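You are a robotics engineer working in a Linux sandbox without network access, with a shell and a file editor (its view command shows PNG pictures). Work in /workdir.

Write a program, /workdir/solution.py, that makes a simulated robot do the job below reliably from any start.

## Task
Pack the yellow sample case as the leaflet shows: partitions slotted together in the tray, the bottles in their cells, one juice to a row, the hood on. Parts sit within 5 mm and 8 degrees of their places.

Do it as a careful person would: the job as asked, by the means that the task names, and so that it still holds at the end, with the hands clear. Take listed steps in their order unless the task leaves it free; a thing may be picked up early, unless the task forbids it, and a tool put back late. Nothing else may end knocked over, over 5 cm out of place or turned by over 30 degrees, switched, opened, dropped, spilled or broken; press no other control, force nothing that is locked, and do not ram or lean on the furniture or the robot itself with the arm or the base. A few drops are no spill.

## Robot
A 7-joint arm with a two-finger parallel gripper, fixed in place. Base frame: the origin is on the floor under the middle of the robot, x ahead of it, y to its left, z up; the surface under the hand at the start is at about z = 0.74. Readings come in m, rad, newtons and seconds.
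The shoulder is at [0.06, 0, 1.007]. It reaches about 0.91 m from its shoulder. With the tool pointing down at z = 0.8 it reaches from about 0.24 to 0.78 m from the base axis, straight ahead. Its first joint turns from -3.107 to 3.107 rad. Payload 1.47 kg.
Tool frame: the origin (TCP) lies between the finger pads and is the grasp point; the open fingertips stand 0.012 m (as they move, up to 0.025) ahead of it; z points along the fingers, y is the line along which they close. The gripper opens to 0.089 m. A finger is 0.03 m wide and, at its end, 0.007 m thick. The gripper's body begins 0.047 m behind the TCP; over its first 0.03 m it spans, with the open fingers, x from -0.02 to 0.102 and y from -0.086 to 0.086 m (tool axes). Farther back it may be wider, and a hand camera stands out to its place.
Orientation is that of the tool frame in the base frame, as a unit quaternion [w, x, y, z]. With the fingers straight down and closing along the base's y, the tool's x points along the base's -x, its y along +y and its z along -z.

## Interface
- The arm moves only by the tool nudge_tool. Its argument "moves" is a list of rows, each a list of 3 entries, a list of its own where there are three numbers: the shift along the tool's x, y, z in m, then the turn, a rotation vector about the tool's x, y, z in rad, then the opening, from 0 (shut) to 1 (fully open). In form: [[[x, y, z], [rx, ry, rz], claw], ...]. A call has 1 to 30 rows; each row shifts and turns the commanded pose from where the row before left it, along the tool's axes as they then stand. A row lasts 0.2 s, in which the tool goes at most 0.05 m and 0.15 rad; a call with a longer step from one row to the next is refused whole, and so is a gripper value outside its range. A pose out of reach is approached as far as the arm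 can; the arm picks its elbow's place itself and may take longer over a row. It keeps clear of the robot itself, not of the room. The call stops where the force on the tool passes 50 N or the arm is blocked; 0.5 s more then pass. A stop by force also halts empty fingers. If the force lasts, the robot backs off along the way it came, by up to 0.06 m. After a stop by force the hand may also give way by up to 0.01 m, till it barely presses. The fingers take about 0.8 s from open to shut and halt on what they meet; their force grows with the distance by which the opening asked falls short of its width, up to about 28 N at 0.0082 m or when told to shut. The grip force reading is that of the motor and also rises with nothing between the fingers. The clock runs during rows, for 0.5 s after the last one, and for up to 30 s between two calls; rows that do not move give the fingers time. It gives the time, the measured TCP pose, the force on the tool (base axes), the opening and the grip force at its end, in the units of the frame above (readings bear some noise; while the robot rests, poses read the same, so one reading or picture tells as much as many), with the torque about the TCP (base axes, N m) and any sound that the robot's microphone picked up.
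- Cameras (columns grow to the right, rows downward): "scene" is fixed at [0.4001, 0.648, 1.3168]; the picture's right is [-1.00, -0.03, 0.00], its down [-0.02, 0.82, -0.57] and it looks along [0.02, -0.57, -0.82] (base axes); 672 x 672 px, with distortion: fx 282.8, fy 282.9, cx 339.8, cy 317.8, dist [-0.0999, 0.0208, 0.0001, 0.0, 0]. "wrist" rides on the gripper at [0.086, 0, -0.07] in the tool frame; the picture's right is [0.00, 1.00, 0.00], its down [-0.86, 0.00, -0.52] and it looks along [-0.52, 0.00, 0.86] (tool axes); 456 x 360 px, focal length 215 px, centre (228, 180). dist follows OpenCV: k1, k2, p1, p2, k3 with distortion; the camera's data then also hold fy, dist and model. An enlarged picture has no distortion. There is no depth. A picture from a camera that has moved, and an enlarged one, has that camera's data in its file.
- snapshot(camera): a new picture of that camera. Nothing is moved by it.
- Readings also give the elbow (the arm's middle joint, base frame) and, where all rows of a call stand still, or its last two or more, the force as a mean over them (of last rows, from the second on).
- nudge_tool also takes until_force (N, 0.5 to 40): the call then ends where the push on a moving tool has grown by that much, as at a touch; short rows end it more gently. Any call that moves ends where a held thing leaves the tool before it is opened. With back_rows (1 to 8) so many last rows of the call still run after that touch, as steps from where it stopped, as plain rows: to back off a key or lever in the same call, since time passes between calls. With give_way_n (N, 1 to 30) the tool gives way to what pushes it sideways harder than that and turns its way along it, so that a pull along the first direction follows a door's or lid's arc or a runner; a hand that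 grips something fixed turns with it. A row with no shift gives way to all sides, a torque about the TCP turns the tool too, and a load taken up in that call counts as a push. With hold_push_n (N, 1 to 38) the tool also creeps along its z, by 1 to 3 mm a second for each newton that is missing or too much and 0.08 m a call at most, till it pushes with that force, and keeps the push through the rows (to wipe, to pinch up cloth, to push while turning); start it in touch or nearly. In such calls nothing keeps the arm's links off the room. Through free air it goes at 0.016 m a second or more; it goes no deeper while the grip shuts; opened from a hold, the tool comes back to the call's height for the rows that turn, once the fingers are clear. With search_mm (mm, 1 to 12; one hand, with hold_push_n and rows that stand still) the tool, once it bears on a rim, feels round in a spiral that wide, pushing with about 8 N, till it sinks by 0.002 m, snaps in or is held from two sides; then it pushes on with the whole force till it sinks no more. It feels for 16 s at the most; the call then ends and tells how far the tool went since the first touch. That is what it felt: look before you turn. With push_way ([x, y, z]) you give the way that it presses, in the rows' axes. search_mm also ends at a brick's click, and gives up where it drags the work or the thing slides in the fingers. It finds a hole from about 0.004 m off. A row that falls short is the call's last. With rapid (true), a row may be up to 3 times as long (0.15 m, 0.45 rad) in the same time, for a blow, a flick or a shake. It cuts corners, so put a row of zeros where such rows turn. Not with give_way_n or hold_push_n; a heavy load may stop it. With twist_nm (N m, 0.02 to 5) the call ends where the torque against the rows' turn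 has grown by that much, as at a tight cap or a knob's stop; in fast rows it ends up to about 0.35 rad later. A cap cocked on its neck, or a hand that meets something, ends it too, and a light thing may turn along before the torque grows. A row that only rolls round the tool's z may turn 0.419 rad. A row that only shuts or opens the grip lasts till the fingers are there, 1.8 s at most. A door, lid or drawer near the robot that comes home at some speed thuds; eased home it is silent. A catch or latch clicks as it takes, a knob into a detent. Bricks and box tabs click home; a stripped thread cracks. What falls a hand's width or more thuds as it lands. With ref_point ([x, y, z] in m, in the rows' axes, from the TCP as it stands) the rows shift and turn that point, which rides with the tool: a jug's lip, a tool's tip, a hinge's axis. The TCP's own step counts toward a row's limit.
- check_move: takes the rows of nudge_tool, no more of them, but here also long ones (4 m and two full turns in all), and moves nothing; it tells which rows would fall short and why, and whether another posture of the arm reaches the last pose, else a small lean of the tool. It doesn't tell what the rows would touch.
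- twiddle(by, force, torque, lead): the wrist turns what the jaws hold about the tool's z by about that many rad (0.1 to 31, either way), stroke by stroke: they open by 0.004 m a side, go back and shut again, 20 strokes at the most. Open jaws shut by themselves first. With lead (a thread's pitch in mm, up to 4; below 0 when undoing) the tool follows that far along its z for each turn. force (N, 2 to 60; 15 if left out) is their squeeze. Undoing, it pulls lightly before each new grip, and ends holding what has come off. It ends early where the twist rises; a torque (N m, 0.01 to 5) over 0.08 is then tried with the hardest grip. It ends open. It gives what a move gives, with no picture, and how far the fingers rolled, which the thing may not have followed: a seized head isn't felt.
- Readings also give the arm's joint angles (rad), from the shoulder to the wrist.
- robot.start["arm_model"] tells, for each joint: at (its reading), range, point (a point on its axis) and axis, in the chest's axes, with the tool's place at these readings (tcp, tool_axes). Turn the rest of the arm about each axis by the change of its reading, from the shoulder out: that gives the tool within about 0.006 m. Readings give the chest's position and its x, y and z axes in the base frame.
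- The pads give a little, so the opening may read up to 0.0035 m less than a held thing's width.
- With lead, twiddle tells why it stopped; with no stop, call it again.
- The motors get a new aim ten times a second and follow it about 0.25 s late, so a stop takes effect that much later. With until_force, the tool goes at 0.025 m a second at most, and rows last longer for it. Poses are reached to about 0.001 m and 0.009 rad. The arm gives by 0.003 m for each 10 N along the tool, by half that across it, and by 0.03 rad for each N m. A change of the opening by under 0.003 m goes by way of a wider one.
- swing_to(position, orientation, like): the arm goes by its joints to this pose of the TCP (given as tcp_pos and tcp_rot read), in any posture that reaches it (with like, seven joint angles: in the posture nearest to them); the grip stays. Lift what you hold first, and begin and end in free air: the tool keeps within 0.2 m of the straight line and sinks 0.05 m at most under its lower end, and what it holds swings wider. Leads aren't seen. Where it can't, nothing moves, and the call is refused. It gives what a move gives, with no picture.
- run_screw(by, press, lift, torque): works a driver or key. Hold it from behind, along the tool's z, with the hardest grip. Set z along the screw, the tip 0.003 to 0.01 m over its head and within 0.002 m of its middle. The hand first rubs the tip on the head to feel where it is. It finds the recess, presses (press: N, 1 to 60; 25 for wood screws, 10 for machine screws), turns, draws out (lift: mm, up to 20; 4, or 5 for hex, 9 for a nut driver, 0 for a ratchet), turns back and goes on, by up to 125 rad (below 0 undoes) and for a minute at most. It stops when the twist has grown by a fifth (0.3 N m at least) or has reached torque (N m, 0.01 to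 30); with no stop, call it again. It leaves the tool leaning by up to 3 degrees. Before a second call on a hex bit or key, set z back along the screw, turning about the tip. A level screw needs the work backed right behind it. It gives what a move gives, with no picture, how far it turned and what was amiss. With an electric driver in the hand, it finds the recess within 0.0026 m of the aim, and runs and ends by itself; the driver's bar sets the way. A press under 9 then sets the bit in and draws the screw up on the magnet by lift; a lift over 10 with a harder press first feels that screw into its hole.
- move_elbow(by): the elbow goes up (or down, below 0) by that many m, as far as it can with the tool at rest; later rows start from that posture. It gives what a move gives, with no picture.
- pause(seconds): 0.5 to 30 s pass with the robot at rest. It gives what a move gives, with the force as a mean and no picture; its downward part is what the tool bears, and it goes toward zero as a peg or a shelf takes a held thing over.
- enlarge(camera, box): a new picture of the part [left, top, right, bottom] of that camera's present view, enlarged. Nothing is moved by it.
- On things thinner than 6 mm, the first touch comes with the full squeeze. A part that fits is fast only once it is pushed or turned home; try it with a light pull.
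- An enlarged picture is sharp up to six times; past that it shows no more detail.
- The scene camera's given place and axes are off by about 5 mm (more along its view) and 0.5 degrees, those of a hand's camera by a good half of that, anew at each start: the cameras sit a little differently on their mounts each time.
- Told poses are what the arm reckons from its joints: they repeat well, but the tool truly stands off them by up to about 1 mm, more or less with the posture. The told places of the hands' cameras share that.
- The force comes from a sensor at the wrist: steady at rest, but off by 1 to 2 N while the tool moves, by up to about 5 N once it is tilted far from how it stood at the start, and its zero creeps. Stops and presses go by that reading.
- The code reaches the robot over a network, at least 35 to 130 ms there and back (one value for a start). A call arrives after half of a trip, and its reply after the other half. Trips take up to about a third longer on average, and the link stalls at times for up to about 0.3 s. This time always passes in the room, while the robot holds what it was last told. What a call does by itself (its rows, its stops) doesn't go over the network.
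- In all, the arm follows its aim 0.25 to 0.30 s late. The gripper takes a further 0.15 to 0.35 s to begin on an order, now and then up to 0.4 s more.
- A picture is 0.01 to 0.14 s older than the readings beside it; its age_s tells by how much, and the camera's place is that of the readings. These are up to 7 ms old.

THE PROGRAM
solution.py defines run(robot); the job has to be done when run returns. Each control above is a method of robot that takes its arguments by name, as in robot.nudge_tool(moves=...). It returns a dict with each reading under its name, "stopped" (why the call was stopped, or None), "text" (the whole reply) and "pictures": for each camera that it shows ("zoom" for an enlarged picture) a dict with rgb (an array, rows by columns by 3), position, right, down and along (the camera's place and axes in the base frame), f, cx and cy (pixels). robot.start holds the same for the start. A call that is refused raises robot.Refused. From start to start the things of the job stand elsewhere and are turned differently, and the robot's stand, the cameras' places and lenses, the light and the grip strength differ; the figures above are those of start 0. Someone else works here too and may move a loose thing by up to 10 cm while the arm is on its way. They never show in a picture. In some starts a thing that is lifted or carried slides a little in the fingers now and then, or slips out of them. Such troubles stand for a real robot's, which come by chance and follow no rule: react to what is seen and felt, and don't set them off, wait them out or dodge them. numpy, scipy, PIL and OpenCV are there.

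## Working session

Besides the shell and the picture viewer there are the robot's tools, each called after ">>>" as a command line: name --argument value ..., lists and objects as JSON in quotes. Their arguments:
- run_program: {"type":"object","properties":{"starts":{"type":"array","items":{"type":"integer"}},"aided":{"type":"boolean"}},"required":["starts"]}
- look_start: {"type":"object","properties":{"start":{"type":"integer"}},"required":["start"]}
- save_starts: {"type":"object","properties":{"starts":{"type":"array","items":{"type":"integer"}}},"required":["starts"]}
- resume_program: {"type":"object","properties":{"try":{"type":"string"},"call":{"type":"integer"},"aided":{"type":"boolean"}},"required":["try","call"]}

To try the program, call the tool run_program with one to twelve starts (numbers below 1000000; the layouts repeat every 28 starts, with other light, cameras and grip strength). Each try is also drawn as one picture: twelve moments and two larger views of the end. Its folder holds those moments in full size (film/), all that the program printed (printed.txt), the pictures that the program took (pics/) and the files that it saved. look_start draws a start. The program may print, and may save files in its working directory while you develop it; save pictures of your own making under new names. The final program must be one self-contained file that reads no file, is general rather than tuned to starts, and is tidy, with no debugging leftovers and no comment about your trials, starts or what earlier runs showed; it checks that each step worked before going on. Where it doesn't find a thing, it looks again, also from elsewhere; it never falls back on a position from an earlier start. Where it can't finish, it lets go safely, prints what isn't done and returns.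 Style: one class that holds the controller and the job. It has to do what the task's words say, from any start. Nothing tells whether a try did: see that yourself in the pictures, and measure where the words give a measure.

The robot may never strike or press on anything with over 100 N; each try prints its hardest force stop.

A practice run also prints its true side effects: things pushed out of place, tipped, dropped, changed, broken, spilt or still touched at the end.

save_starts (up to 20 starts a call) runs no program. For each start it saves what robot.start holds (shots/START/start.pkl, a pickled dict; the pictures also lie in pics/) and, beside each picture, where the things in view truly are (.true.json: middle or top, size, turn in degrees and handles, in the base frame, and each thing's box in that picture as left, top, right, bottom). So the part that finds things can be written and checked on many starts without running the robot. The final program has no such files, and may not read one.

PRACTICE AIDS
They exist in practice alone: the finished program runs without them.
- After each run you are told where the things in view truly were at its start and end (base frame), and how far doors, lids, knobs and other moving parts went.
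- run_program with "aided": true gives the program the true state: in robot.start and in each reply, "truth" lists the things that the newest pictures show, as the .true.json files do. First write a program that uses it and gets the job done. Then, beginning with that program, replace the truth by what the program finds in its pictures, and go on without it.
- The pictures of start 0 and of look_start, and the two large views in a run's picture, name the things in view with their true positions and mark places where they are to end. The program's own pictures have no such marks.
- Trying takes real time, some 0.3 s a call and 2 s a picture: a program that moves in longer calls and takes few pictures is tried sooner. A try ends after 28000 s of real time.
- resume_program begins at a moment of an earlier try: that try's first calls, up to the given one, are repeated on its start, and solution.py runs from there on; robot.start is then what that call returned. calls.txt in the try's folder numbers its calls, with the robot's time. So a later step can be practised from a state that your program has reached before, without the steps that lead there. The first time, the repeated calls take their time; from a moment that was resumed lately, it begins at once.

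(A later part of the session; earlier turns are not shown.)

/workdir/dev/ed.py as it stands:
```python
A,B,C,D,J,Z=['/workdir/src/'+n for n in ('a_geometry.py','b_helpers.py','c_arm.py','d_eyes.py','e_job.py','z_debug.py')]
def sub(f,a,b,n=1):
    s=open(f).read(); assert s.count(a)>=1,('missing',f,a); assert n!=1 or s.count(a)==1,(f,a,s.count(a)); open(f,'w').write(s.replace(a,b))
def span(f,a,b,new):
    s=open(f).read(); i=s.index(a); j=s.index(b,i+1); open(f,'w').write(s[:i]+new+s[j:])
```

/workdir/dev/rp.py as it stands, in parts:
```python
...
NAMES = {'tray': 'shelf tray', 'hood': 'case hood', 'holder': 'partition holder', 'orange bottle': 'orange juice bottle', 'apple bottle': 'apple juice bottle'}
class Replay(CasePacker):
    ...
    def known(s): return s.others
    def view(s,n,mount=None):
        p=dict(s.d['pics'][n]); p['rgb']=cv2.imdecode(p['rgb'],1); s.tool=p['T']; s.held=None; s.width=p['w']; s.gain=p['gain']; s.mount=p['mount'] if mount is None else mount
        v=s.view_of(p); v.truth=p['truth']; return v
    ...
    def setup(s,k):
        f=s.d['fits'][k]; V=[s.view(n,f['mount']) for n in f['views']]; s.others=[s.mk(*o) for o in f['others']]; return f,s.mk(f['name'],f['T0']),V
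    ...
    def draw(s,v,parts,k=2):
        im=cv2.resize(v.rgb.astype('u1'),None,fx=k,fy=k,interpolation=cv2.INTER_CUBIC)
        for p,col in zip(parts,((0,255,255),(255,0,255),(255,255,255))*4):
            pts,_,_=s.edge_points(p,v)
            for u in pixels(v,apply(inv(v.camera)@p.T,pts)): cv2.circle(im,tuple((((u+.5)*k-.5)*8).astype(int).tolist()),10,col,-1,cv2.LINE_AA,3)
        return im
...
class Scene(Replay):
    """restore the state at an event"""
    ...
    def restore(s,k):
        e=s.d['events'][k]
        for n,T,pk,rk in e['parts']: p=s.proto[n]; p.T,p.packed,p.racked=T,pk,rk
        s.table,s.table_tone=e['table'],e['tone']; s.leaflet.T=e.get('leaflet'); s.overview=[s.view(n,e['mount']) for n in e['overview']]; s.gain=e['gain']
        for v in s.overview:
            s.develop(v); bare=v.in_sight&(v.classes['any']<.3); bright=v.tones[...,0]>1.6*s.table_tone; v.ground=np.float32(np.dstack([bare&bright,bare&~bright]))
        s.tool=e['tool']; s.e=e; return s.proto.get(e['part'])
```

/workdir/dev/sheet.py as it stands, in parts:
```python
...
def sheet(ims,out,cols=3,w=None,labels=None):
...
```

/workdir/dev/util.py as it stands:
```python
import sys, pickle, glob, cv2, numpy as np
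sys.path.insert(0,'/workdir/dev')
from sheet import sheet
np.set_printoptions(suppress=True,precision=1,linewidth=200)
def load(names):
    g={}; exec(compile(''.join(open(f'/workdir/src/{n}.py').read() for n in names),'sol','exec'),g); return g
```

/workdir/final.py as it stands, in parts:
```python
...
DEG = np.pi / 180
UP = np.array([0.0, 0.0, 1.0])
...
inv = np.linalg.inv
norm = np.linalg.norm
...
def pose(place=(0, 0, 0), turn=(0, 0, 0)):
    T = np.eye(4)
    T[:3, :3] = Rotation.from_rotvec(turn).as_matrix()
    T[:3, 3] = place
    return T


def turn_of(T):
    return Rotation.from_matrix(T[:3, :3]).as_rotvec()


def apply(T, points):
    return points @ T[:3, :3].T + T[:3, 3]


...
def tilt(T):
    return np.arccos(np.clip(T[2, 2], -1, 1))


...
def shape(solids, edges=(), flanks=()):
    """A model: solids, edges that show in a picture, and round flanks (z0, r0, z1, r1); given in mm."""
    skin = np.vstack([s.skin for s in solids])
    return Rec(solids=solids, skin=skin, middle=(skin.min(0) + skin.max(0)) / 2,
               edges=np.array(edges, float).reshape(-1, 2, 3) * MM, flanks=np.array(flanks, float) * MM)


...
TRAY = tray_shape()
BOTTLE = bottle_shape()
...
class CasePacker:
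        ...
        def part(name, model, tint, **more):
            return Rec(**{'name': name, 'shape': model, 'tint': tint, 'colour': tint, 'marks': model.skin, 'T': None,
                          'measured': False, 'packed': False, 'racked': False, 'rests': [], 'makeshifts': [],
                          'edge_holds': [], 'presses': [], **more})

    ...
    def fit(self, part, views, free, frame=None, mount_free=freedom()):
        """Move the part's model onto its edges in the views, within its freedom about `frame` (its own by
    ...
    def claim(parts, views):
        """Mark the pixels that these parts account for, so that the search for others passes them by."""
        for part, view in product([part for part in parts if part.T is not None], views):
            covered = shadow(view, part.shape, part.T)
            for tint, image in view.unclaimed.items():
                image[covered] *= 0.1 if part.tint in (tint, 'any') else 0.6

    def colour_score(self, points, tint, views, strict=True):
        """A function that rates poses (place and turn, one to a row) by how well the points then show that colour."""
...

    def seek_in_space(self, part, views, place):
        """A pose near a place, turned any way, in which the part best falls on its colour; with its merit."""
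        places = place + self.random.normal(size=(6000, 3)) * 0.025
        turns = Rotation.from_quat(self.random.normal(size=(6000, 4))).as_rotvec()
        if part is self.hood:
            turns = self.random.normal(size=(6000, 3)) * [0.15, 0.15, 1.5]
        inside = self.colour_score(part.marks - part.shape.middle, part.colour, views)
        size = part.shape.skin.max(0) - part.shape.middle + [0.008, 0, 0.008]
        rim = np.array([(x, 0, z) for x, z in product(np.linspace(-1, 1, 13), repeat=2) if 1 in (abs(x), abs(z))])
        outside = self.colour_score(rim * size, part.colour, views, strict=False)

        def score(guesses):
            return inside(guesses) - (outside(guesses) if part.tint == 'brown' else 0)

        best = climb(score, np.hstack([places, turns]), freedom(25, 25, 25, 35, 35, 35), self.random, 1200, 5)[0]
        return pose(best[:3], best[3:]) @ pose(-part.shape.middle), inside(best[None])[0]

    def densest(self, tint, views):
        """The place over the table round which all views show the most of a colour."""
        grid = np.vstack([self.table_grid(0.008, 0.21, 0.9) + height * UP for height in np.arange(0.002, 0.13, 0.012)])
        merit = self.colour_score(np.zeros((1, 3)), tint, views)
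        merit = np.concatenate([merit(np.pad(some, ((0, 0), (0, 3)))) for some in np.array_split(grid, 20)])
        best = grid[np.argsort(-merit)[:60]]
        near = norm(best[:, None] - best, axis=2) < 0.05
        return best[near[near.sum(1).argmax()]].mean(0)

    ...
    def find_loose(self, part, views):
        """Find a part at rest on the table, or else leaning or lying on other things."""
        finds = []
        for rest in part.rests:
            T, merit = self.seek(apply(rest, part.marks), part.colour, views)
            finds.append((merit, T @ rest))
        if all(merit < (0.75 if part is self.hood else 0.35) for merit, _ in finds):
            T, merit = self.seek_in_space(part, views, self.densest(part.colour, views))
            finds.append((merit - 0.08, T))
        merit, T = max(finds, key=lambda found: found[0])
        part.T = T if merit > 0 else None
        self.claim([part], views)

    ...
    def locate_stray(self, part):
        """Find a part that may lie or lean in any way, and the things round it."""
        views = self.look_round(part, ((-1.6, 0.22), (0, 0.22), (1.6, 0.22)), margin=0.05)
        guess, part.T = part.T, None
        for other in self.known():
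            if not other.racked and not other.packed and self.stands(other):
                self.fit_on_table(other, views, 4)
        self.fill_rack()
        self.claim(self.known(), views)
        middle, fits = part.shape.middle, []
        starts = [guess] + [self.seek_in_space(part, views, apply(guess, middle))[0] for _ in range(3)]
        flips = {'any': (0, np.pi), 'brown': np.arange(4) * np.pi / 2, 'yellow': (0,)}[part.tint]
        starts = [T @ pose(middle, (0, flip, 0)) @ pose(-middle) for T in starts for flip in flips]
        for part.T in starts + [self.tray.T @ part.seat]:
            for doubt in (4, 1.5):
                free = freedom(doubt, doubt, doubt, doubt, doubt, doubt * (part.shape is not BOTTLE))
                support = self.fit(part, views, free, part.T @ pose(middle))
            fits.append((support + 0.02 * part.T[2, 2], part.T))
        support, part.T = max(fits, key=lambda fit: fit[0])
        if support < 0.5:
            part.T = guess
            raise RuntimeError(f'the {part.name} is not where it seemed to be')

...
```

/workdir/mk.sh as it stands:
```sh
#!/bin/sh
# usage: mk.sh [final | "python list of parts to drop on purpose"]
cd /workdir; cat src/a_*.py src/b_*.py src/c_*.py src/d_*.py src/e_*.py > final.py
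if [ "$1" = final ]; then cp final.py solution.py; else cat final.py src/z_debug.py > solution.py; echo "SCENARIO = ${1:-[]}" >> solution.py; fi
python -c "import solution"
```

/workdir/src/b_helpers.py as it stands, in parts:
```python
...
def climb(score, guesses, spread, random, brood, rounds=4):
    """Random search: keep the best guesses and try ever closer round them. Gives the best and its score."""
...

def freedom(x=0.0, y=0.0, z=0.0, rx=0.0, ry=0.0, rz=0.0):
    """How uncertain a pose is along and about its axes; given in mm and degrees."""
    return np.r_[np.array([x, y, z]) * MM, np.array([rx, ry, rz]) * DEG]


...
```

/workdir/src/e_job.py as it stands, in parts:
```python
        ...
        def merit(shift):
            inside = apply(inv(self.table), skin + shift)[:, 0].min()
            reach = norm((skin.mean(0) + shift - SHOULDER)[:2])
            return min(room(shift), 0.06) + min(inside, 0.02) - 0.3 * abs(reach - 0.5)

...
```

View /workdir/runs/035_start303/film.png

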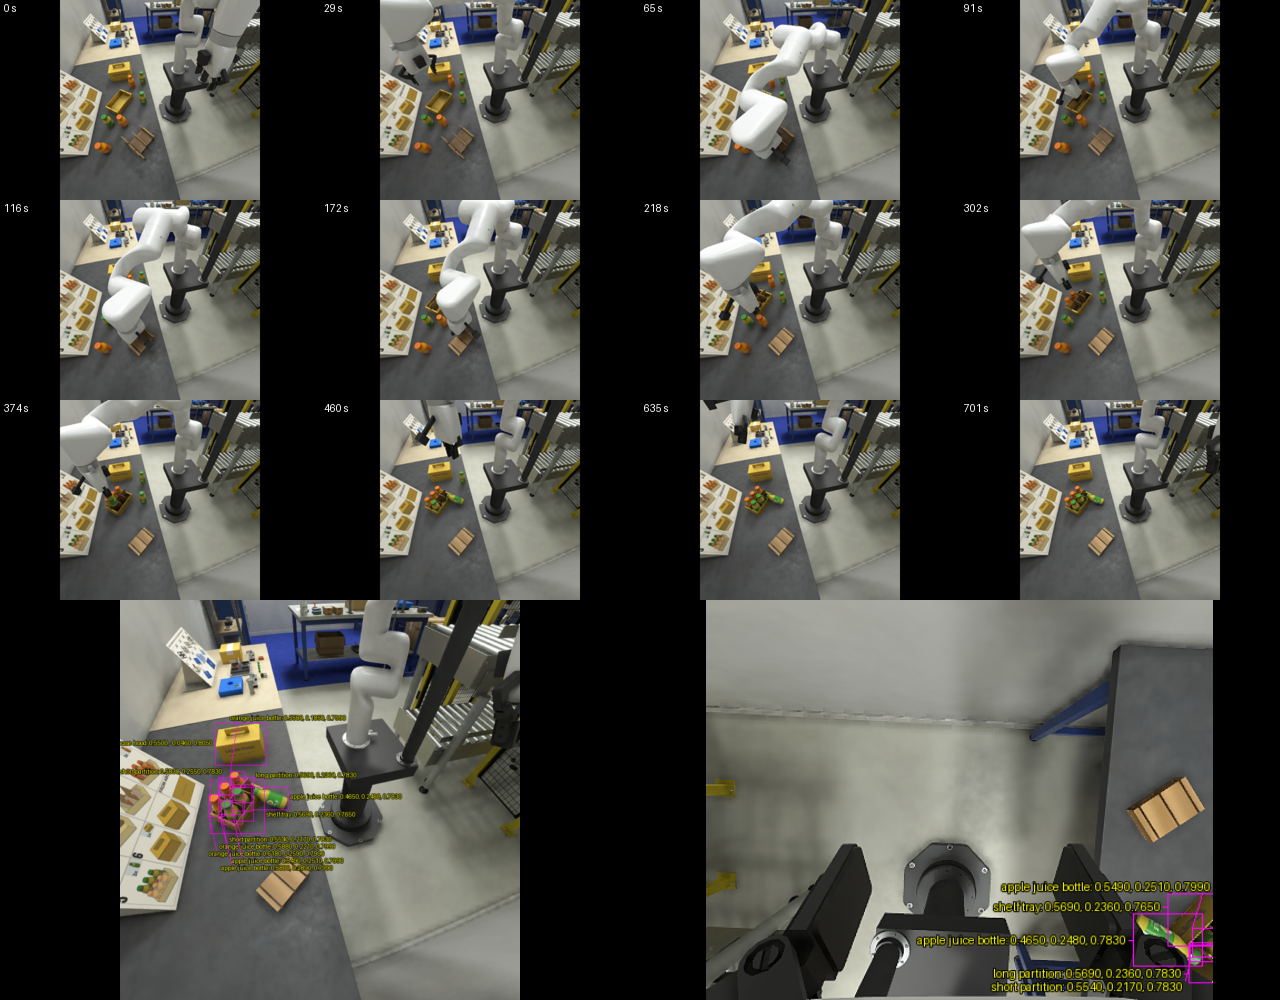

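```bash
cd /workdir/dev && export OMP_NUM_THREADS=1 && cat t3.py && python rp.py 035_start303 p78 p79 p80 p88 p89 p90
```

```text
# replay locate_stray offline: python t3.py RUN e2 e4 ...
from rp import *
np.set_printoptions(precision=1,suppress=True,linewidth=200)
class S(Scene):
    def look_round(s,part,stations,margin=0): return s.V
ims=[];L=[]
for run in sys.argv[1].split(','):
  for d in sorted(glob.glob(f'/workdir/runs/{run}*')):
    r=S(d.split('/')[-1])
    ks=[int(a) for a in sys.argv[2:]] or [k for k,e in enumerate(r.d['events']) if e['kind']=='stray'][:5]
    for k in ks:
        p=r.restore(k); e=r.e
        try: r.V=[r.view(e['pic']+i) for i in range(3)]
        except IndexError: continue
        t=time.time()
        try: r.locate_stray(p); ok='ok'
        except RuntimeError: ok='FAIL'
        c=[x for x in r.V[-1].truth if x['name']==NAMES.get(p.name.rstrip(' 123'),p.name.rstrip(' 123'))]; mid=apply(p.T,p.shape.middle); x=min(c,key=lambda x:norm(x['centre']-mid)) if c else None
        print(d[-12:],k,p.name,ok,'%.1fs'%(time.time()-t),x and ((mid-x['centre'])*1e3,round(tilt(p.T)/DEG),x['tilt']), '%.2f'%r.fit(p,r.V,freedom(.1,.1,.1)))
        ims.append(r.draw(r.V[1],[p])); L.append(d[-3:]+' e%d'%k)
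sheet(ims[:16],'/tmp/s.png',4,w=450,labels=L)
```

View /tmp/s.png

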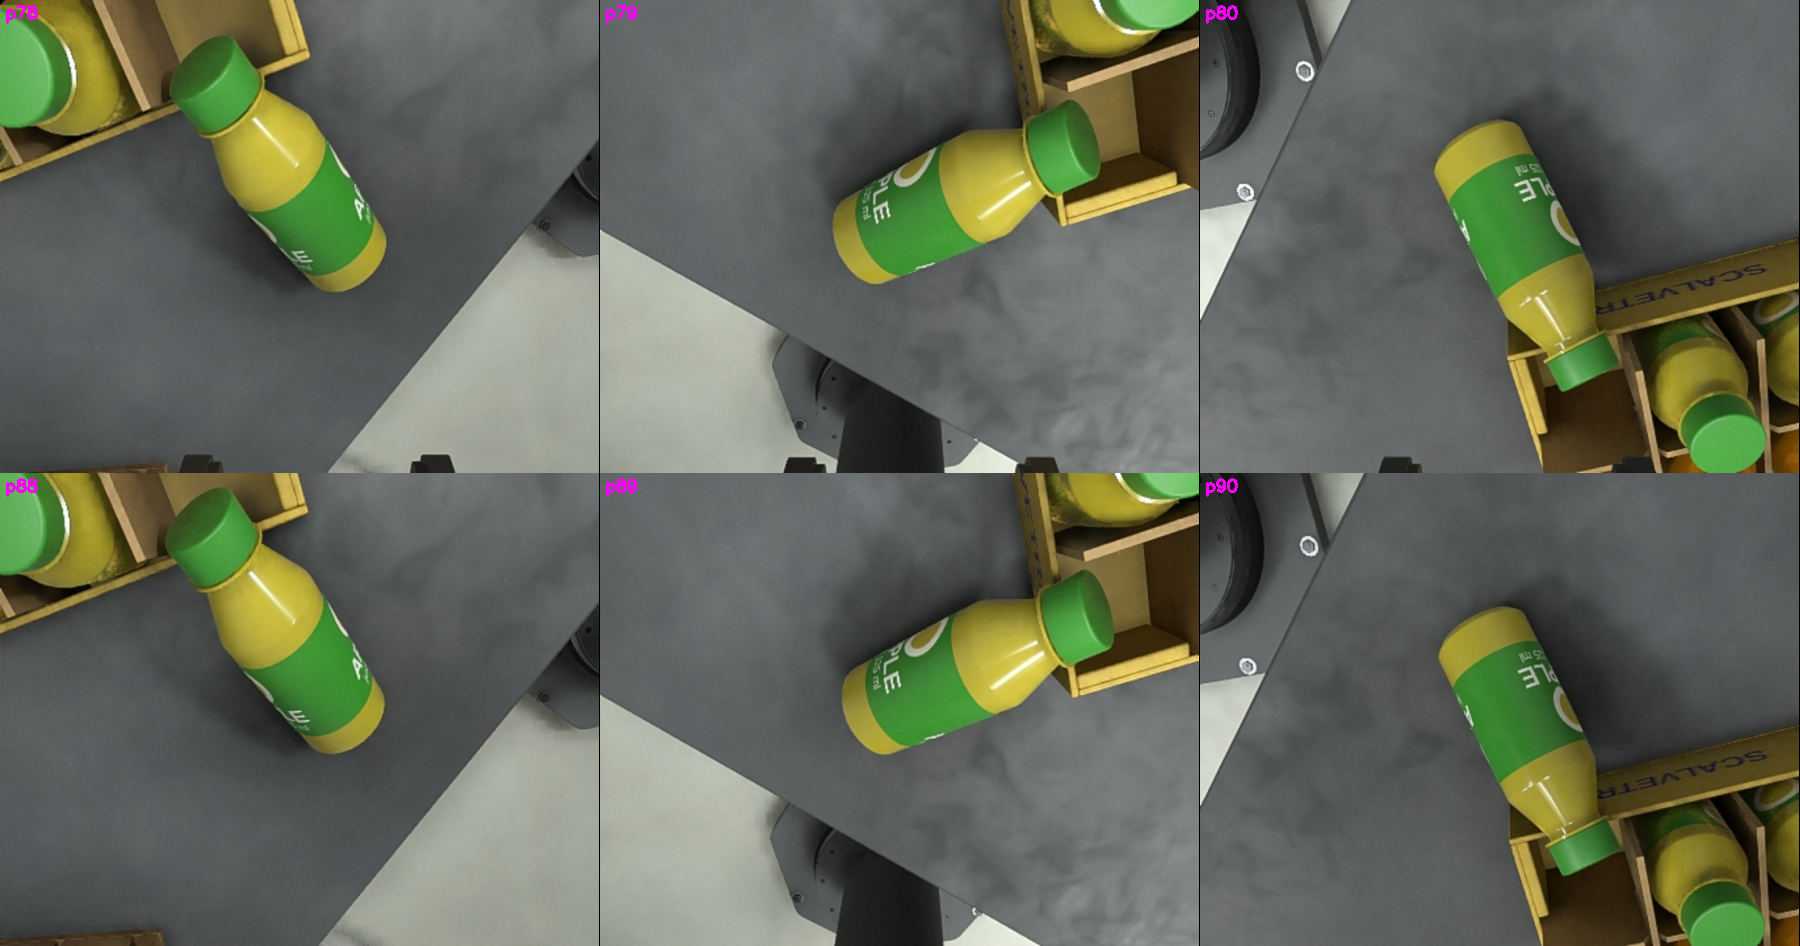

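```bash
cd /workdir/dev && export OMP_NUM_THREADS=1 && cat t7.py; cat > t8.py <<'EOF'
from rp import *
np.set_printoptions(precision=2,suppress=True,linewidth=200)
r=Scene('035_start303')
for k in (3,5,7):
    p=r.restore(k); V=[r.view(r.e['pic']+i) for i in range(3)]
    guess,p.T=p.T,None; r.claim(r.known(),V)
    for _ in range(3):
        T,m=r.seek_in_space(p,V,apply(guess,p.shape.middle)); print(k,apply(T,p.shape.middle)*1e3,'tilt',round(tilt(T)/DEG),'merit %.2f'%m)
    p.T=guess
print([t for t in V[0].truth if 'apple' in t['name']][-1])
EOF
python t8.py; ls ../runs | wc -l; for d in ../runs/*; do [ -f $d/dbg.pkl ] && echo -n "$(basename $d):$(grep -c 'NOTE stray' $d/log.txt) "; done | tr ' ' '\n' | grep -v ":0" | tr '\n' ' '
```

```text
from rp import *
for d in sorted(glob.glob('/workdir/runs/02[0389]*'))+sorted(glob.glob('/workdir/runs/019*')):
    try: r=Scene(d.split('/')[-1])
    except Exception: continue
    seen=[]
    for k,e in enumerate(r.d['events']):
        if e['kind']!='survey' or k==0: continue
        r.restore(k); V=r.overview; r.held=None
        nxt=next((p for p in r.steps if not p.packed),None)
        if nxt is None or nxt.racked or nxt is r.hood or r.tray.T is None: continue
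        name=NAMES.get(nxt.name.rstrip(' 123'),nxt.name.rstrip(' 123'))
        tr=[t for v in V for t in v.truth if t['name']==name]
        others=[apply(p.T,p.shape.middle) for p in r.known() if p is not nxt and p.shape is nxt.shape]
        tr=[t for t in tr if all(norm(t['centre']-o)>.015 for o in others)]
        if not tr: continue
        c=np.array(tr[0]['centre'])
        if sum(norm(c-s)<.005 for s in seen)>1: continue
        seen.append(c)
        if r.leaflet.T is None: r.find_leaflet()
        old=nxt.T; nxt.T=None; r.claim(r.known(),V)
        t=time.time(); m=r.densest(getattr(nxt,'colour','brown'),V); t1=time.time(); T,mer=r.seek_in_space(nxt,V,[m])
        print(d[-12:],k,nxt.name[:8],(c*1e3).round(),tr[0]['tilt'],'old',None if old is None else '%.0f'%(norm(apply(old,nxt.shape.middle)-c)*1e3),'blob %.0f'%(norm(m-c)*1e3),'space %.0f m%.2f'%(norm(apply(T,nxt.shape.middle)-c)*1e3,mer),'%.1f %.1f'%(t1-t,time.time()-t1))
3 [448.3  255.03 794.75] tilt 169 merit 0.82
3 [446.58 255.48 778.62] tilt 12 merit 0.81
3 [445.79 254.7  778.25] tilt 10 merit 0.80
5 [445.7  253.91 778.11] tilt 13 merit 0.82
5 [447.29 257.02 795.07] tilt 171 merit 0.81
5 [444.54 253.   777.41] tilt 5 merit 0.84
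7 [443.37 254.5  777.43] tilt 8 merit 0.82
7 [460.71 248.07 789.07] tilt 62 merit 0.80
7 [445.94 255.85 779.56] tilt 13 merit 0.81
{'name': 'apple juice bottle', 'centre': [0.465, 0.248, 0.783], 'size': [0.042, 0.042, 0.112], 'yaw': -109.0, 'tilt': 62, 'foot_top_z': [0.735, 0.831]}
90
020_start114:4 020_start116:14 020_start117:20 023_start115:7 023_start119:18 023_start120:16 028_start118:5 028_start119:1 028_start120:1 029_start114:7 029_start116:11 029_start117:11 029_start121:29 030_start116:7 030_start117:5 030_start121:14 030_start122:13 030_start123:3 035_start303:3 
```

```bash
cd /workdir && export OMP_NUM_THREADS=1 && PYTHONPATH=dev python - <<'EOF'
from ed import *
span(D, "    def seek_in_space(", "    def densest(", '''    def seek_in_space(self, part, views, place, tried=()):
        """A pose near a place, turned any way but as the tried ones, in which the part best falls on its colour;
        with its merit."""
        places = place + self.random.normal(size=(6000, 3)) * 0.025
        turns = Rotation.from_quat(self.random.normal(size=(6000, 4))).as_rotvec()
        if part is self.hood:
            turns = self.random.normal(size=(6000, 3)) * [0.15, 0.15, 1.5]
        skin = part.shape.skin - part.shape.middle
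        marks = self.colour_score(part.marks - part.shape.middle, part.colour, views)
        if part.tint == 'brown':  # a plain sheet is told by the colour ending round it
            rim = np.array([(x, 0, z) for x, z in product(np.linspace(-1, 1, 13), repeat=2) if 1 in (abs(x), abs(z))])
            sign, bounds = -1, self.colour_score(rim * (skin.max(0) + 0.008), part.tint, views, strict=False)
        else:
            sign, bounds = 1, self.colour_score(skin, part.tint, views)

        def score(guesses):
            axes = Rotation.from_rotvec(guesses[:, 3:]).apply(UP)
            return marks(guesses) + sign * bounds(guesses) - sum(abs(axes @ T[:3, 2]) > 0.94 for T in tried)

        best = climb(score, np.hstack([places, turns]), freedom(25, 25, 25, 35, 35, 35), self.random, 1200, 5)[0]
        return pose(best[:3], best[3:]) @ pose(-part.shape.middle), marks(best[None])[0]

''')
s=open(D).read(); i=s.index("        middle, fits = part.shape.middle, []")
open(D,'w').write(s[:i]+'''        fits, tried = [self.fit_from(part, views, T) for T in (guess, self.tray.T @ part.seat)], []
        while len(tried) < 2 or (len(tried) < 6 and max(fit[0] for fit in fits) < 0.7):
            tried.append(self.seek_in_space(part, views, apply(guess, part.shape.middle), tried[1:])[0])
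            fits.append(self.fit_from(part, views, tried[-1]))
        support, part.T = max(fits, key=lambda fit: fit[0])
        if support < 0.5:
            part.T = guess
            raise RuntimeError(f'the {part.name} is not where it seemed to be')

    def fit_from(self, part, views, T):
        """The support and the pose of the best free fit from near a pose, with either end of the part up."""
        middle, fits = part.shape.middle, []
        for flip in {'any': (0, 180), 'brown': (0, 90, 180, 270), 'yellow': (0,)}[part.tint]:
            part.T = T @ pose(middle, (0, flip * DEG, 0)) @ pose(-middle)
            for doubt in (4, 1.5):
                free = freedom(doubt, doubt, doubt, doubt, doubt, doubt * (part.shape is not BOTTLE))
                support = self.fit(part, views, free, part.T @ pose(middle))
            fits.append((support + 0.02 * part.T[2, 2], part.T))
        return max(fits, key=lambda fit: fit[0])
''')
EOF
./mk.sh; cd dev; python t8.py; cat > t9.py <<'EOF'
# replay all distinct locate_stray events: python t9.py shard nshards
from rp import *
np.set_printoptions(precision=1,suppress=True,linewidth=200)
class S(Scene):
    def look_round(s,part,stations,margin=0): return s.V
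n=0
for d in sorted(glob.glob('/workdir/runs/0[2-9]*'))[::-1]:
    try: r=S(d.split('/')[-1])
    except Exception: continue
    seen=[]
    for k,e in enumerate(r.d['events']):
        if e['kind']!='stray': continue
        try: tr=r.d['pics'][e['pic']+2]['truth']
        except IndexError: continue
        name=e['part'].rstrip(' 123'); T=[T for nm,T,_,_ in e['parts'] if nm==e['part']][0]; mid=apply(T,r.proto[e['part']].shape.middle)
        c=[x for x in tr if x['name']==NAMES.get(name,name)]
        if not c: continue
        x=min(c,key=lambda x:norm(x['centre']-mid))
        if norm(x['centre']-mid)>.08 or any(norm(np.array(x['centre'])-s)<.004 for s in seen): continue
        seen.append(x['centre']); n+=1
        if n%int(sys.argv[2])!=int(sys.argv[1]): continue
        p=r.restore(k); r.V=[r.view(e['pic']+i) for i in range(3)]; t=time.time()
        try: r.locate_stray(p); ok='ok'
        except RuntimeError: ok='FAIL'
        err=(apply(p.T,p.shape.middle)-x['centre'])*1e3
        print(d[-12:],k,p.name[:8],ok,'BAD' if ok=='ok' and (norm(err)>5 or abs(tilt(p.T)/DEG-x['tilt'])>5) else '','%.0fs'%(time.time()-t),err,round(tilt(p.T)/DEG),x['tilt'],'%.2f'%r.fit(p,r.V,freedom(.1,.1,.1)),flush=True)
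EOF
(timeout 540 python t9.py 0 2 > /tmp/a.txt 2>&1 &) ; timeout 540 python t9.py 1 2 > /tmp/b.txt 2>&1; sleep 5; cat /tmp/a.txt /tmp/b.txt | wc -l; cat /tmp/a.txt /tmp/b.txt | grep "FAIL\|BAD\|Error\|303"; cat /tmp/a.txt /tmp/b.txt | awk '{print $NF}' | sort | head -12 | tr '\n' ' '; head -5 /tmp/a.txt
```

```text
3 [463.77 248.47 781.43] tilt 62 merit 0.74
3 [462.88 248.47 783.35] tilt 58 merit 0.77
3 [459.63 250.07 781.89] tilt 66 merit 0.74
5 [459.81 248.8  776.04] tilt 73 merit 0.72
5 [461.98 248.35 785.62] tilt 62 merit 0.79
5 [461.15 249.81 779.25] tilt 66 merit 0.74
7 [462.81 248.32 783.07] tilt 64 merit 0.74
7 [460.06 250.49 781.2 ] tilt 67 merit 0.73
7 [462.49 249.72 782.9 ] tilt 64 merit 0.75
{'name': 'apple juice bottle', 'centre': [0.465, 0.248, 0.783], 'size': [0.042, 0.042, 0.112], 'yaw': -109.0, 'tilt': 62, 'foot_top_z': [0.735, 0.831]}
73
029_start121 10 long par ok BAD 5s [0.8 1.6 0.4] 153 27 0.75
035_start303 3 apple bo ok  3s [ 0.6 -0.2  0.5] 62 62 0.82
0.73 0.75 0.79 0.80 0.80 0.80 0.81 0.82 0.82 0.82 0.82 0.82 030_start123 2 long par ok  6s [-0.5 -0.7  0.9] 90 90 0.86
030_start123 7 short pa ok  4s [0.1 0.1 1.5] 22 22 0.96
030_start122 4 long par ok  6s [ 0.  -0.3 -0.7] 80 80 0.92
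030_start122 15 short pa ok  4s [-0.9 -0.3  0.2] 91 90 0.94
030_start122 19 short pa ok  4s [-0.7  0.6  0.7] 90 90 0.97
```

```bash
cd /workdir/dev && export OMP_NUM_THREADS=1 && cat /tmp/a.txt /tmp/b.txt | awk '{print $(NF-2), $(NF-1)}' | sort -n | tail -6 | tr '\n' ';'; python t3.py 029_start121 10 10
```

```text
91 90;91 90;95 95;98 99;112 112;153 27;029_start121 10 long partition ok 3.7s (array([0.8, 1.6, 0.4]), 153, 27) 0.75
029_start121 10 long partition ok 7.3s (array([  9.6, -11. ,   2.7]), 153, 27) 0.57
```

View /tmp/s.png

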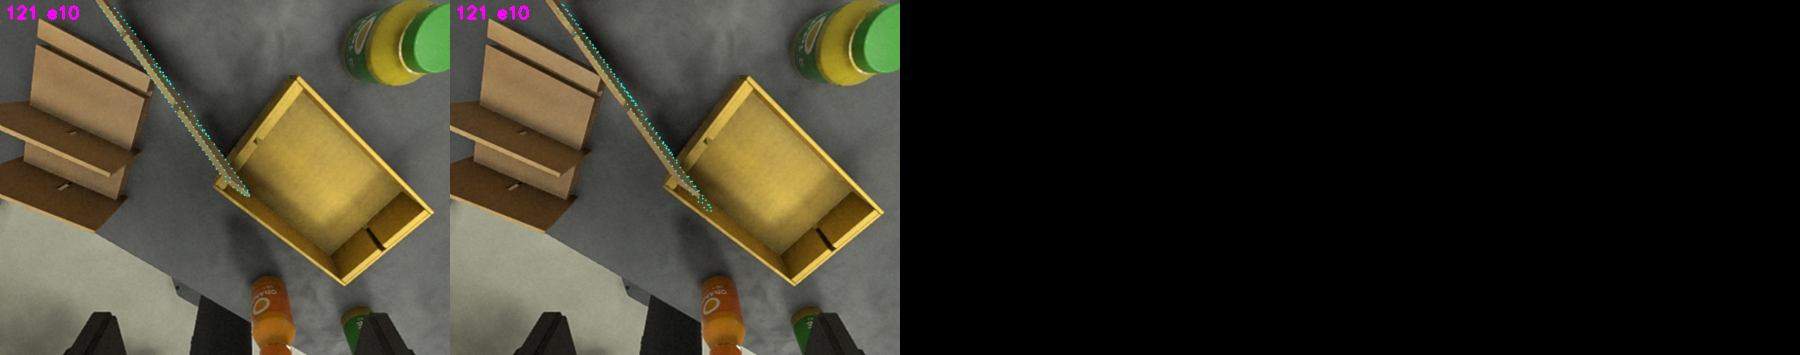

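```bash
cd /workdir && export OMP_NUM_THREADS=1 && PYTHONPATH=dev python - <<'EOF'
from ed import *
span(D, "        fits, tried = [self.fit_from(", "        if support < 0.5:\n            part.T = guess", '''        fits, tried = [self.fit_from(part, views, T) for T in (guess, self.tray.T @ part.seat)], []
        while len(tried) < 2 or (len(tried) < 6 and best_of(fits)[0] < 0.78):
            tried.append(self.seek_in_space(part, views, apply(guess, part.shape.middle), tried[1:])[0])
            fits.append(self.fit_from(part, views, tried[-1]))
        support, part.T = best_of(fits + [self.fit_from(part, views, best_of(fits)[1])])
''')
sub(D, "return max(fits, key=lambda fit: fit[0])", "return best_of(fits)")
sub(D, "support, part.T = max(fits, key=lambda fit: fit[0])", "support, part.T = best_of(fits)")
sub(D, "merit, T = max(finds, key=lambda found: found[0])", "merit, T = best_of(finds)")
sub(J, "support, part.T = max(fits, key=lambda fit: fit[0])", "support, part.T = best_of(fits)")
sub(B, "def freedom(", '''def best_of(rated):
    """The best of some pairs of a score and a pose."""
    return max(rated, key=lambda pair: pair[0])


def freedom(''')
EOF
./mk.sh; cd dev; python t3.py 029_start121 10 10 10 10; python rp.py 029_start121 $(python - <<'EOF'
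from rp import *
r=Scene('029_start121'); e=r.d['events'][10]; print(' '.join('p%d'%(e['pic']+i) for i in range(3)))
EOF
)
```

```text
029_start121 10 long partition ok 8.1s (array([1.2, 0.8, 0.8]), 27, 27) 0.79
029_start121 10 long partition ok 10.2s (array([ 24.6, -36.3,  21.4]), 27, 27) 0.52
029_start121 10 long partition ok 10.2s (array([ 24.6, -36.3,  21.4]), 27, 27) 0.52
029_start121 10 long partition FAIL 11.4s (array([ 36.9, -57.8, -26. ]), 0, 27) 0.13
```

View /tmp/s.png

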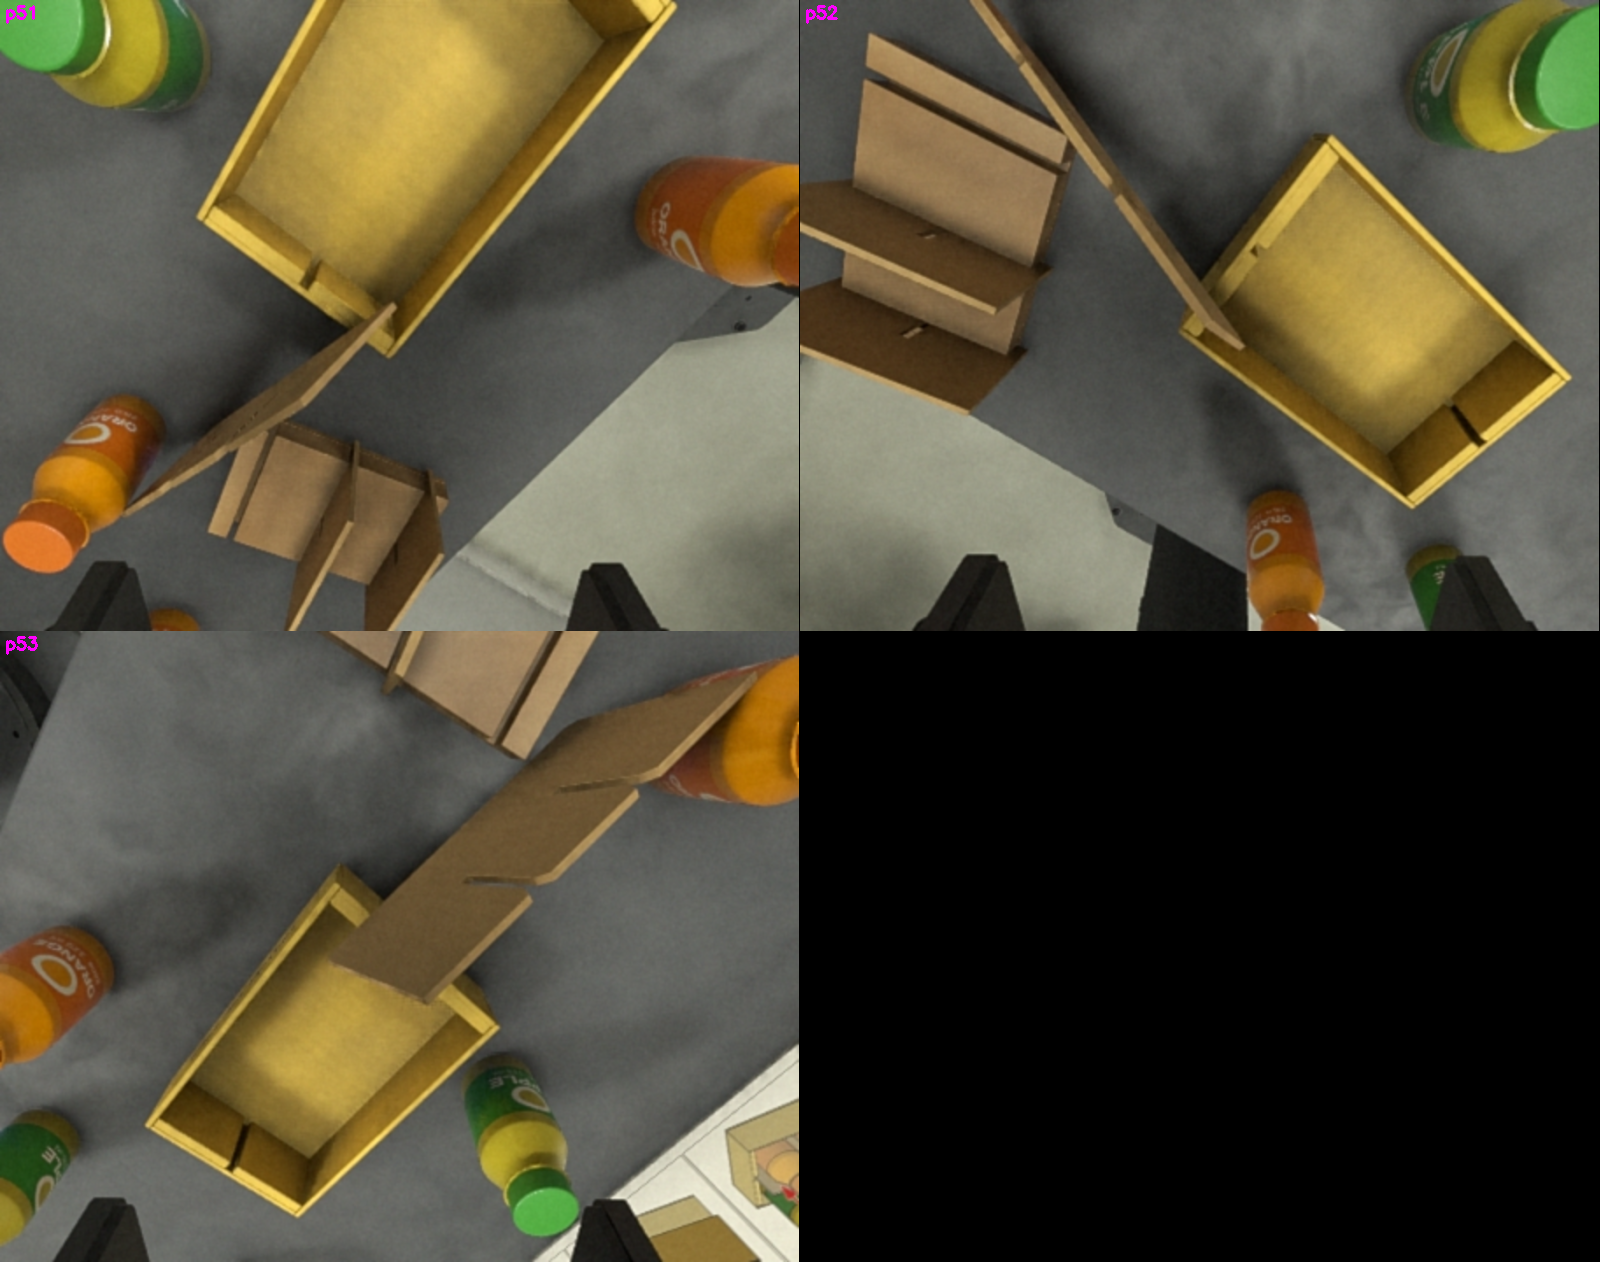

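```bash
cd /workdir && export OMP_NUM_THREADS=1 && PYTHONPATH=dev python - <<'EOF'
from ed import *
sub(D, "        if support < 0.5:\n            part.T = guess", "        if support < max(0.65 - 0.04 * self.mishaps, 0.5):\n            part.T = guess")
EOF
./mk.sh; cd dev; cat > t10.py <<'EOF'
from rp import *
np.set_printoptions(precision=2,suppress=True,linewidth=200)
from collections import defaultdict
R=defaultdict(list)
for d in sorted(sum((glob.glob(f'/workdir/runs/{a}*') for a in sys.argv[1:]),[])):
    r=Replay(d.split('/')[-1]); F=r.d['fits']
    for i,f in enumerate(F[:-2]):
        if f['held'] and F[i+1]['name']=='tray' and not F[i+2]['held']:
            name=f['name'].rstrip(' 123'); tr=r.d['pics'][f['views'][0]]['truth']; sh=r.proto[f['name']].shape
            mid=apply(f['T'],sh.middle); c=[t for t in tr if t['name']==NAMES.get(name,name)]; t=[t for t in tr if t['name']=='shelf tray']
            if not c or not t: continue
            c=min(c,key=lambda t:norm(t['centre']-mid)); e=mid-c['centre']; et=apply(F[i+1]['T'],TRAY.middle)-t[0]['centre']
            tool=r.d['pics'][f['views'][0]]['T']; Rr=tool[:3,:3]@np.diag([1,-1,-1])
            R[name.split()[-1] if 'bottle' in name else name].append(np.r_[Rr.T@e,Rr.T@et,Rr.T@(e-et)]*1e3)
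for k,v in R.items():
    v=np.array(v); print(k,len(v),'\n  mean',v.mean(0),'\n  sd  ',v.std(0))
print(np.sort(np.array(R['long partition'])[:,6])); print(np.sort(np.array(R['short partition'])[:,2]))
EOF
python t10.py 033 034 035
```

```text
long partition 28 
  mean [-0.72 -0.06 -0.38  0.12  0.08  0.01 -0.84 -0.14 -0.39] 
  sd   [0.58 0.58 0.79 0.45 0.5  0.03 0.61 0.51 0.8 ]
short partition 56 
  mean [-0.54  0.13 -0.37 -0.29 -0.03  0.01 -0.25  0.17 -0.37] 
  sd   [0.55 0.58 1.24 0.53 0.45 0.02 0.56 0.56 1.24]
bottle 167 
  mean [-0.03  0.02  0.15 -0.02  0.14 -0.   -0.01 -0.13  0.15] 
  sd   [0.54 0.49 0.46 0.6  0.58 0.07 0.5  0.6  0.46]
hood 27 
  mean [-0.35  0.02 -2.53  0.4  -0.07 -0.   -0.75  0.09 -2.53] 
  sd   [0.51 0.49 0.48 0.58 0.79 0.01 0.64 0.66 0.48]
[-2.51 -2.05 -1.68 -1.43 -1.37 -1.29 -1.15 -1.02 -0.99 -0.92 -0.89 -0.87 -0.83 -0.83 -0.78 -0.77 -0.7  -0.68 -0.62 -0.6  -0.57 -0.55 -0.48 -0.26 -0.22  0.09  0.18  0.31]
[-6.   -4.67 -2.2  -1.48 -1.46 -1.07 -1.05 -0.74 -0.7  -0.64 -0.6  -0.59 -0.58 -0.54 -0.52 -0.51 -0.51 -0.49 -0.48 -0.45 -0.42 -0.37 -0.31 -0.31 -0.27 -0.23 -0.21 -0.19 -0.18 -0.16 -0.16 -0.13 -0.13
 -0.11 -0.09 -0.09 -0.09 -0.06 -0.04 -0.03  0.05  0.07  0.08  0.11  0.11  0.16  0.17  0.2   0.23  0.26  0.41  0.42  0.46  0.54  0.86  4.17]
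```

```bash
cd /workdir/dev && export OMP_NUM_THREADS=1 && cat > t11.py <<'EOF'
from rp import *
ims=[];L=[]
for run in sys.argv[1:]:
    r=Replay(run); F=r.d['fits']
    i=[i for i,f in enumerate(F) if f['held'] and f['name']=='long partition'][1]
    f,p,V=r.setup(i); p.T=f['T']; ims+=[r.draw(v,[p]) for v in V]; L+=[run]*4
sheet(ims,'/tmp/s.png',4,w=480,labels=L)
EOF
python t11.py 034_start288 033_start293 034_start290
```

```text
(no output)
```

View /tmp/s.png

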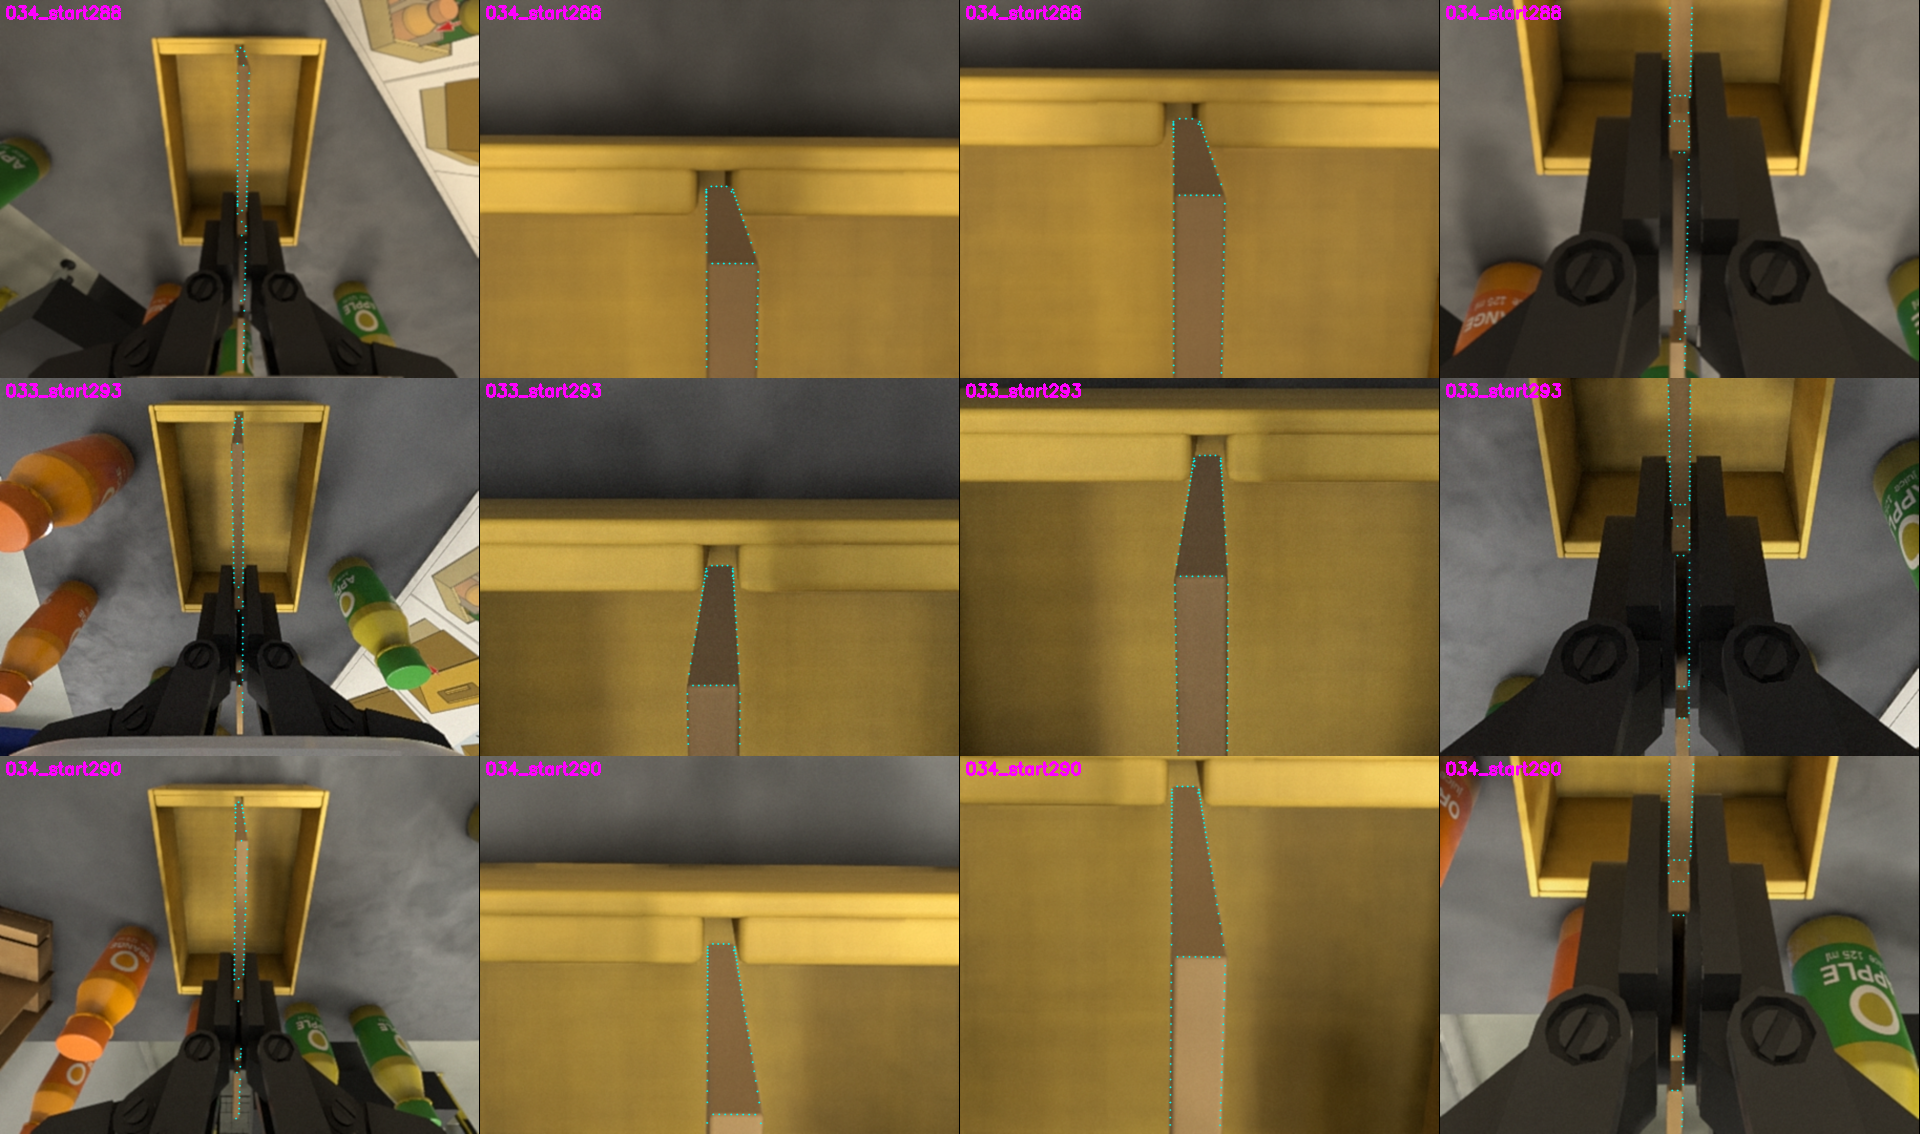

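```bash
cd /workdir/dev && export OMP_NUM_THREADS=1 && cat > t12.py <<'EOF'
from rp import *
np.set_printoptions(precision=2,suppress=True,linewidth=200)
from collections import defaultdict
R=defaultdict(list); M=[]
for d in sorted(sum((glob.glob(f'/workdir/runs/{a}*') for a in sys.argv[1:]),[])):
    r=Replay(d.split('/')[-1]); F=r.d['fits']; D=inv(r.MOUNT)@F[-1]['mount']; M.append(np.r_[D[:3,3],turn_of(D)]*1e3)
    for nm in ('long partition','short partition 1','short partition 2'):
        i=[i for i,f in enumerate(F) if f['held'] and f['name']==nm][0]; f=F[i]; sh=r.proto[nm].shape
        D=inv(f['T0'])@f['T']; tr=r.d['pics'][f['views'][0]]['truth']; c=[t for t in tr if t['name']==nm.rstrip(' 12')]
        m0=apply(f['T0'],sh.middle); c=min(c,key=lambda t:norm(t['centre']-m0)); e0=f['T0'][:3,:3].T@(m0-c['centre'])
        if abs(e0[2])<.002: R[nm[:5]].append(np.r_[D[:3,3]*1e3,turn_of(D)/DEG,e0*1e3])
        # after insertion: where the card is seen in the tray, and how the tray moved
        j=[j for j,g in enumerate(F) if not g['held'] and g['name']==nm and j>i][0]; last=[g for g in F[:j] if g['held']][-1]
        Rr=last['T'][:3,:3]; g=F[j]; t=F[j-1]
        R[nm[:5]+' after'].append(np.r_[Rr.T@(apply(g['T'],sh.middle)-apply(g['T0'],sh.middle)),Rr.T@(t['T']-t['T0'])[:3,3]]*1e3)
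for k,v in R.items():
    v=np.array(v); print(k,len(v),'\n  median',np.median(v,0),'\n  sd  ',v.std(0))
print('mount',np.mean(M,0),np.std(M,0))
print([t['size'] for t in tr if 'part' in t['name'] or 'tray' in t['name']])
EOF
python t12.py 033 034 035
```

```text
long  25 
  median [-0.05  0.04 -0.17 -0.04 -0.09  0.06 -0.57  0.02 -0.18] 
  sd   [0.86 0.26 0.69 0.13 0.47 0.16 0.68 0.47 0.52]
long  after 28 
  median [-0.11  0.26 -0.49  0.27 -0.22  0.  ] 
  sd   [0.56 0.38 1.   0.68 0.44 0.01]
short after 56 
  median [ 0.21  0.23 -0.2   0.02 -0.21  0.  ] 
  sd   [0.34 0.47 0.27 0.39 0.3  0.  ]
short 45 
  median [ 0.04  0.2  -0.26  0.01 -0.17 -0.07 -0.46  0.01  0.15] 
  sd   [0.58 0.31 0.99 0.15 0.46 0.16 0.56 0.39 0.49]
mount [0.16 0.45 0.53 2.21 0.7  0.19] [2.22 1.78 3.63 3.07 3.34 2.55]
[[0.158, 0.1, 0.05], [0.15, 0.003, 0.08], [0.092, 0.003, 0.08], [0.092, 0.003, 0.08], [0.08, 0.124, 0.024]]
```

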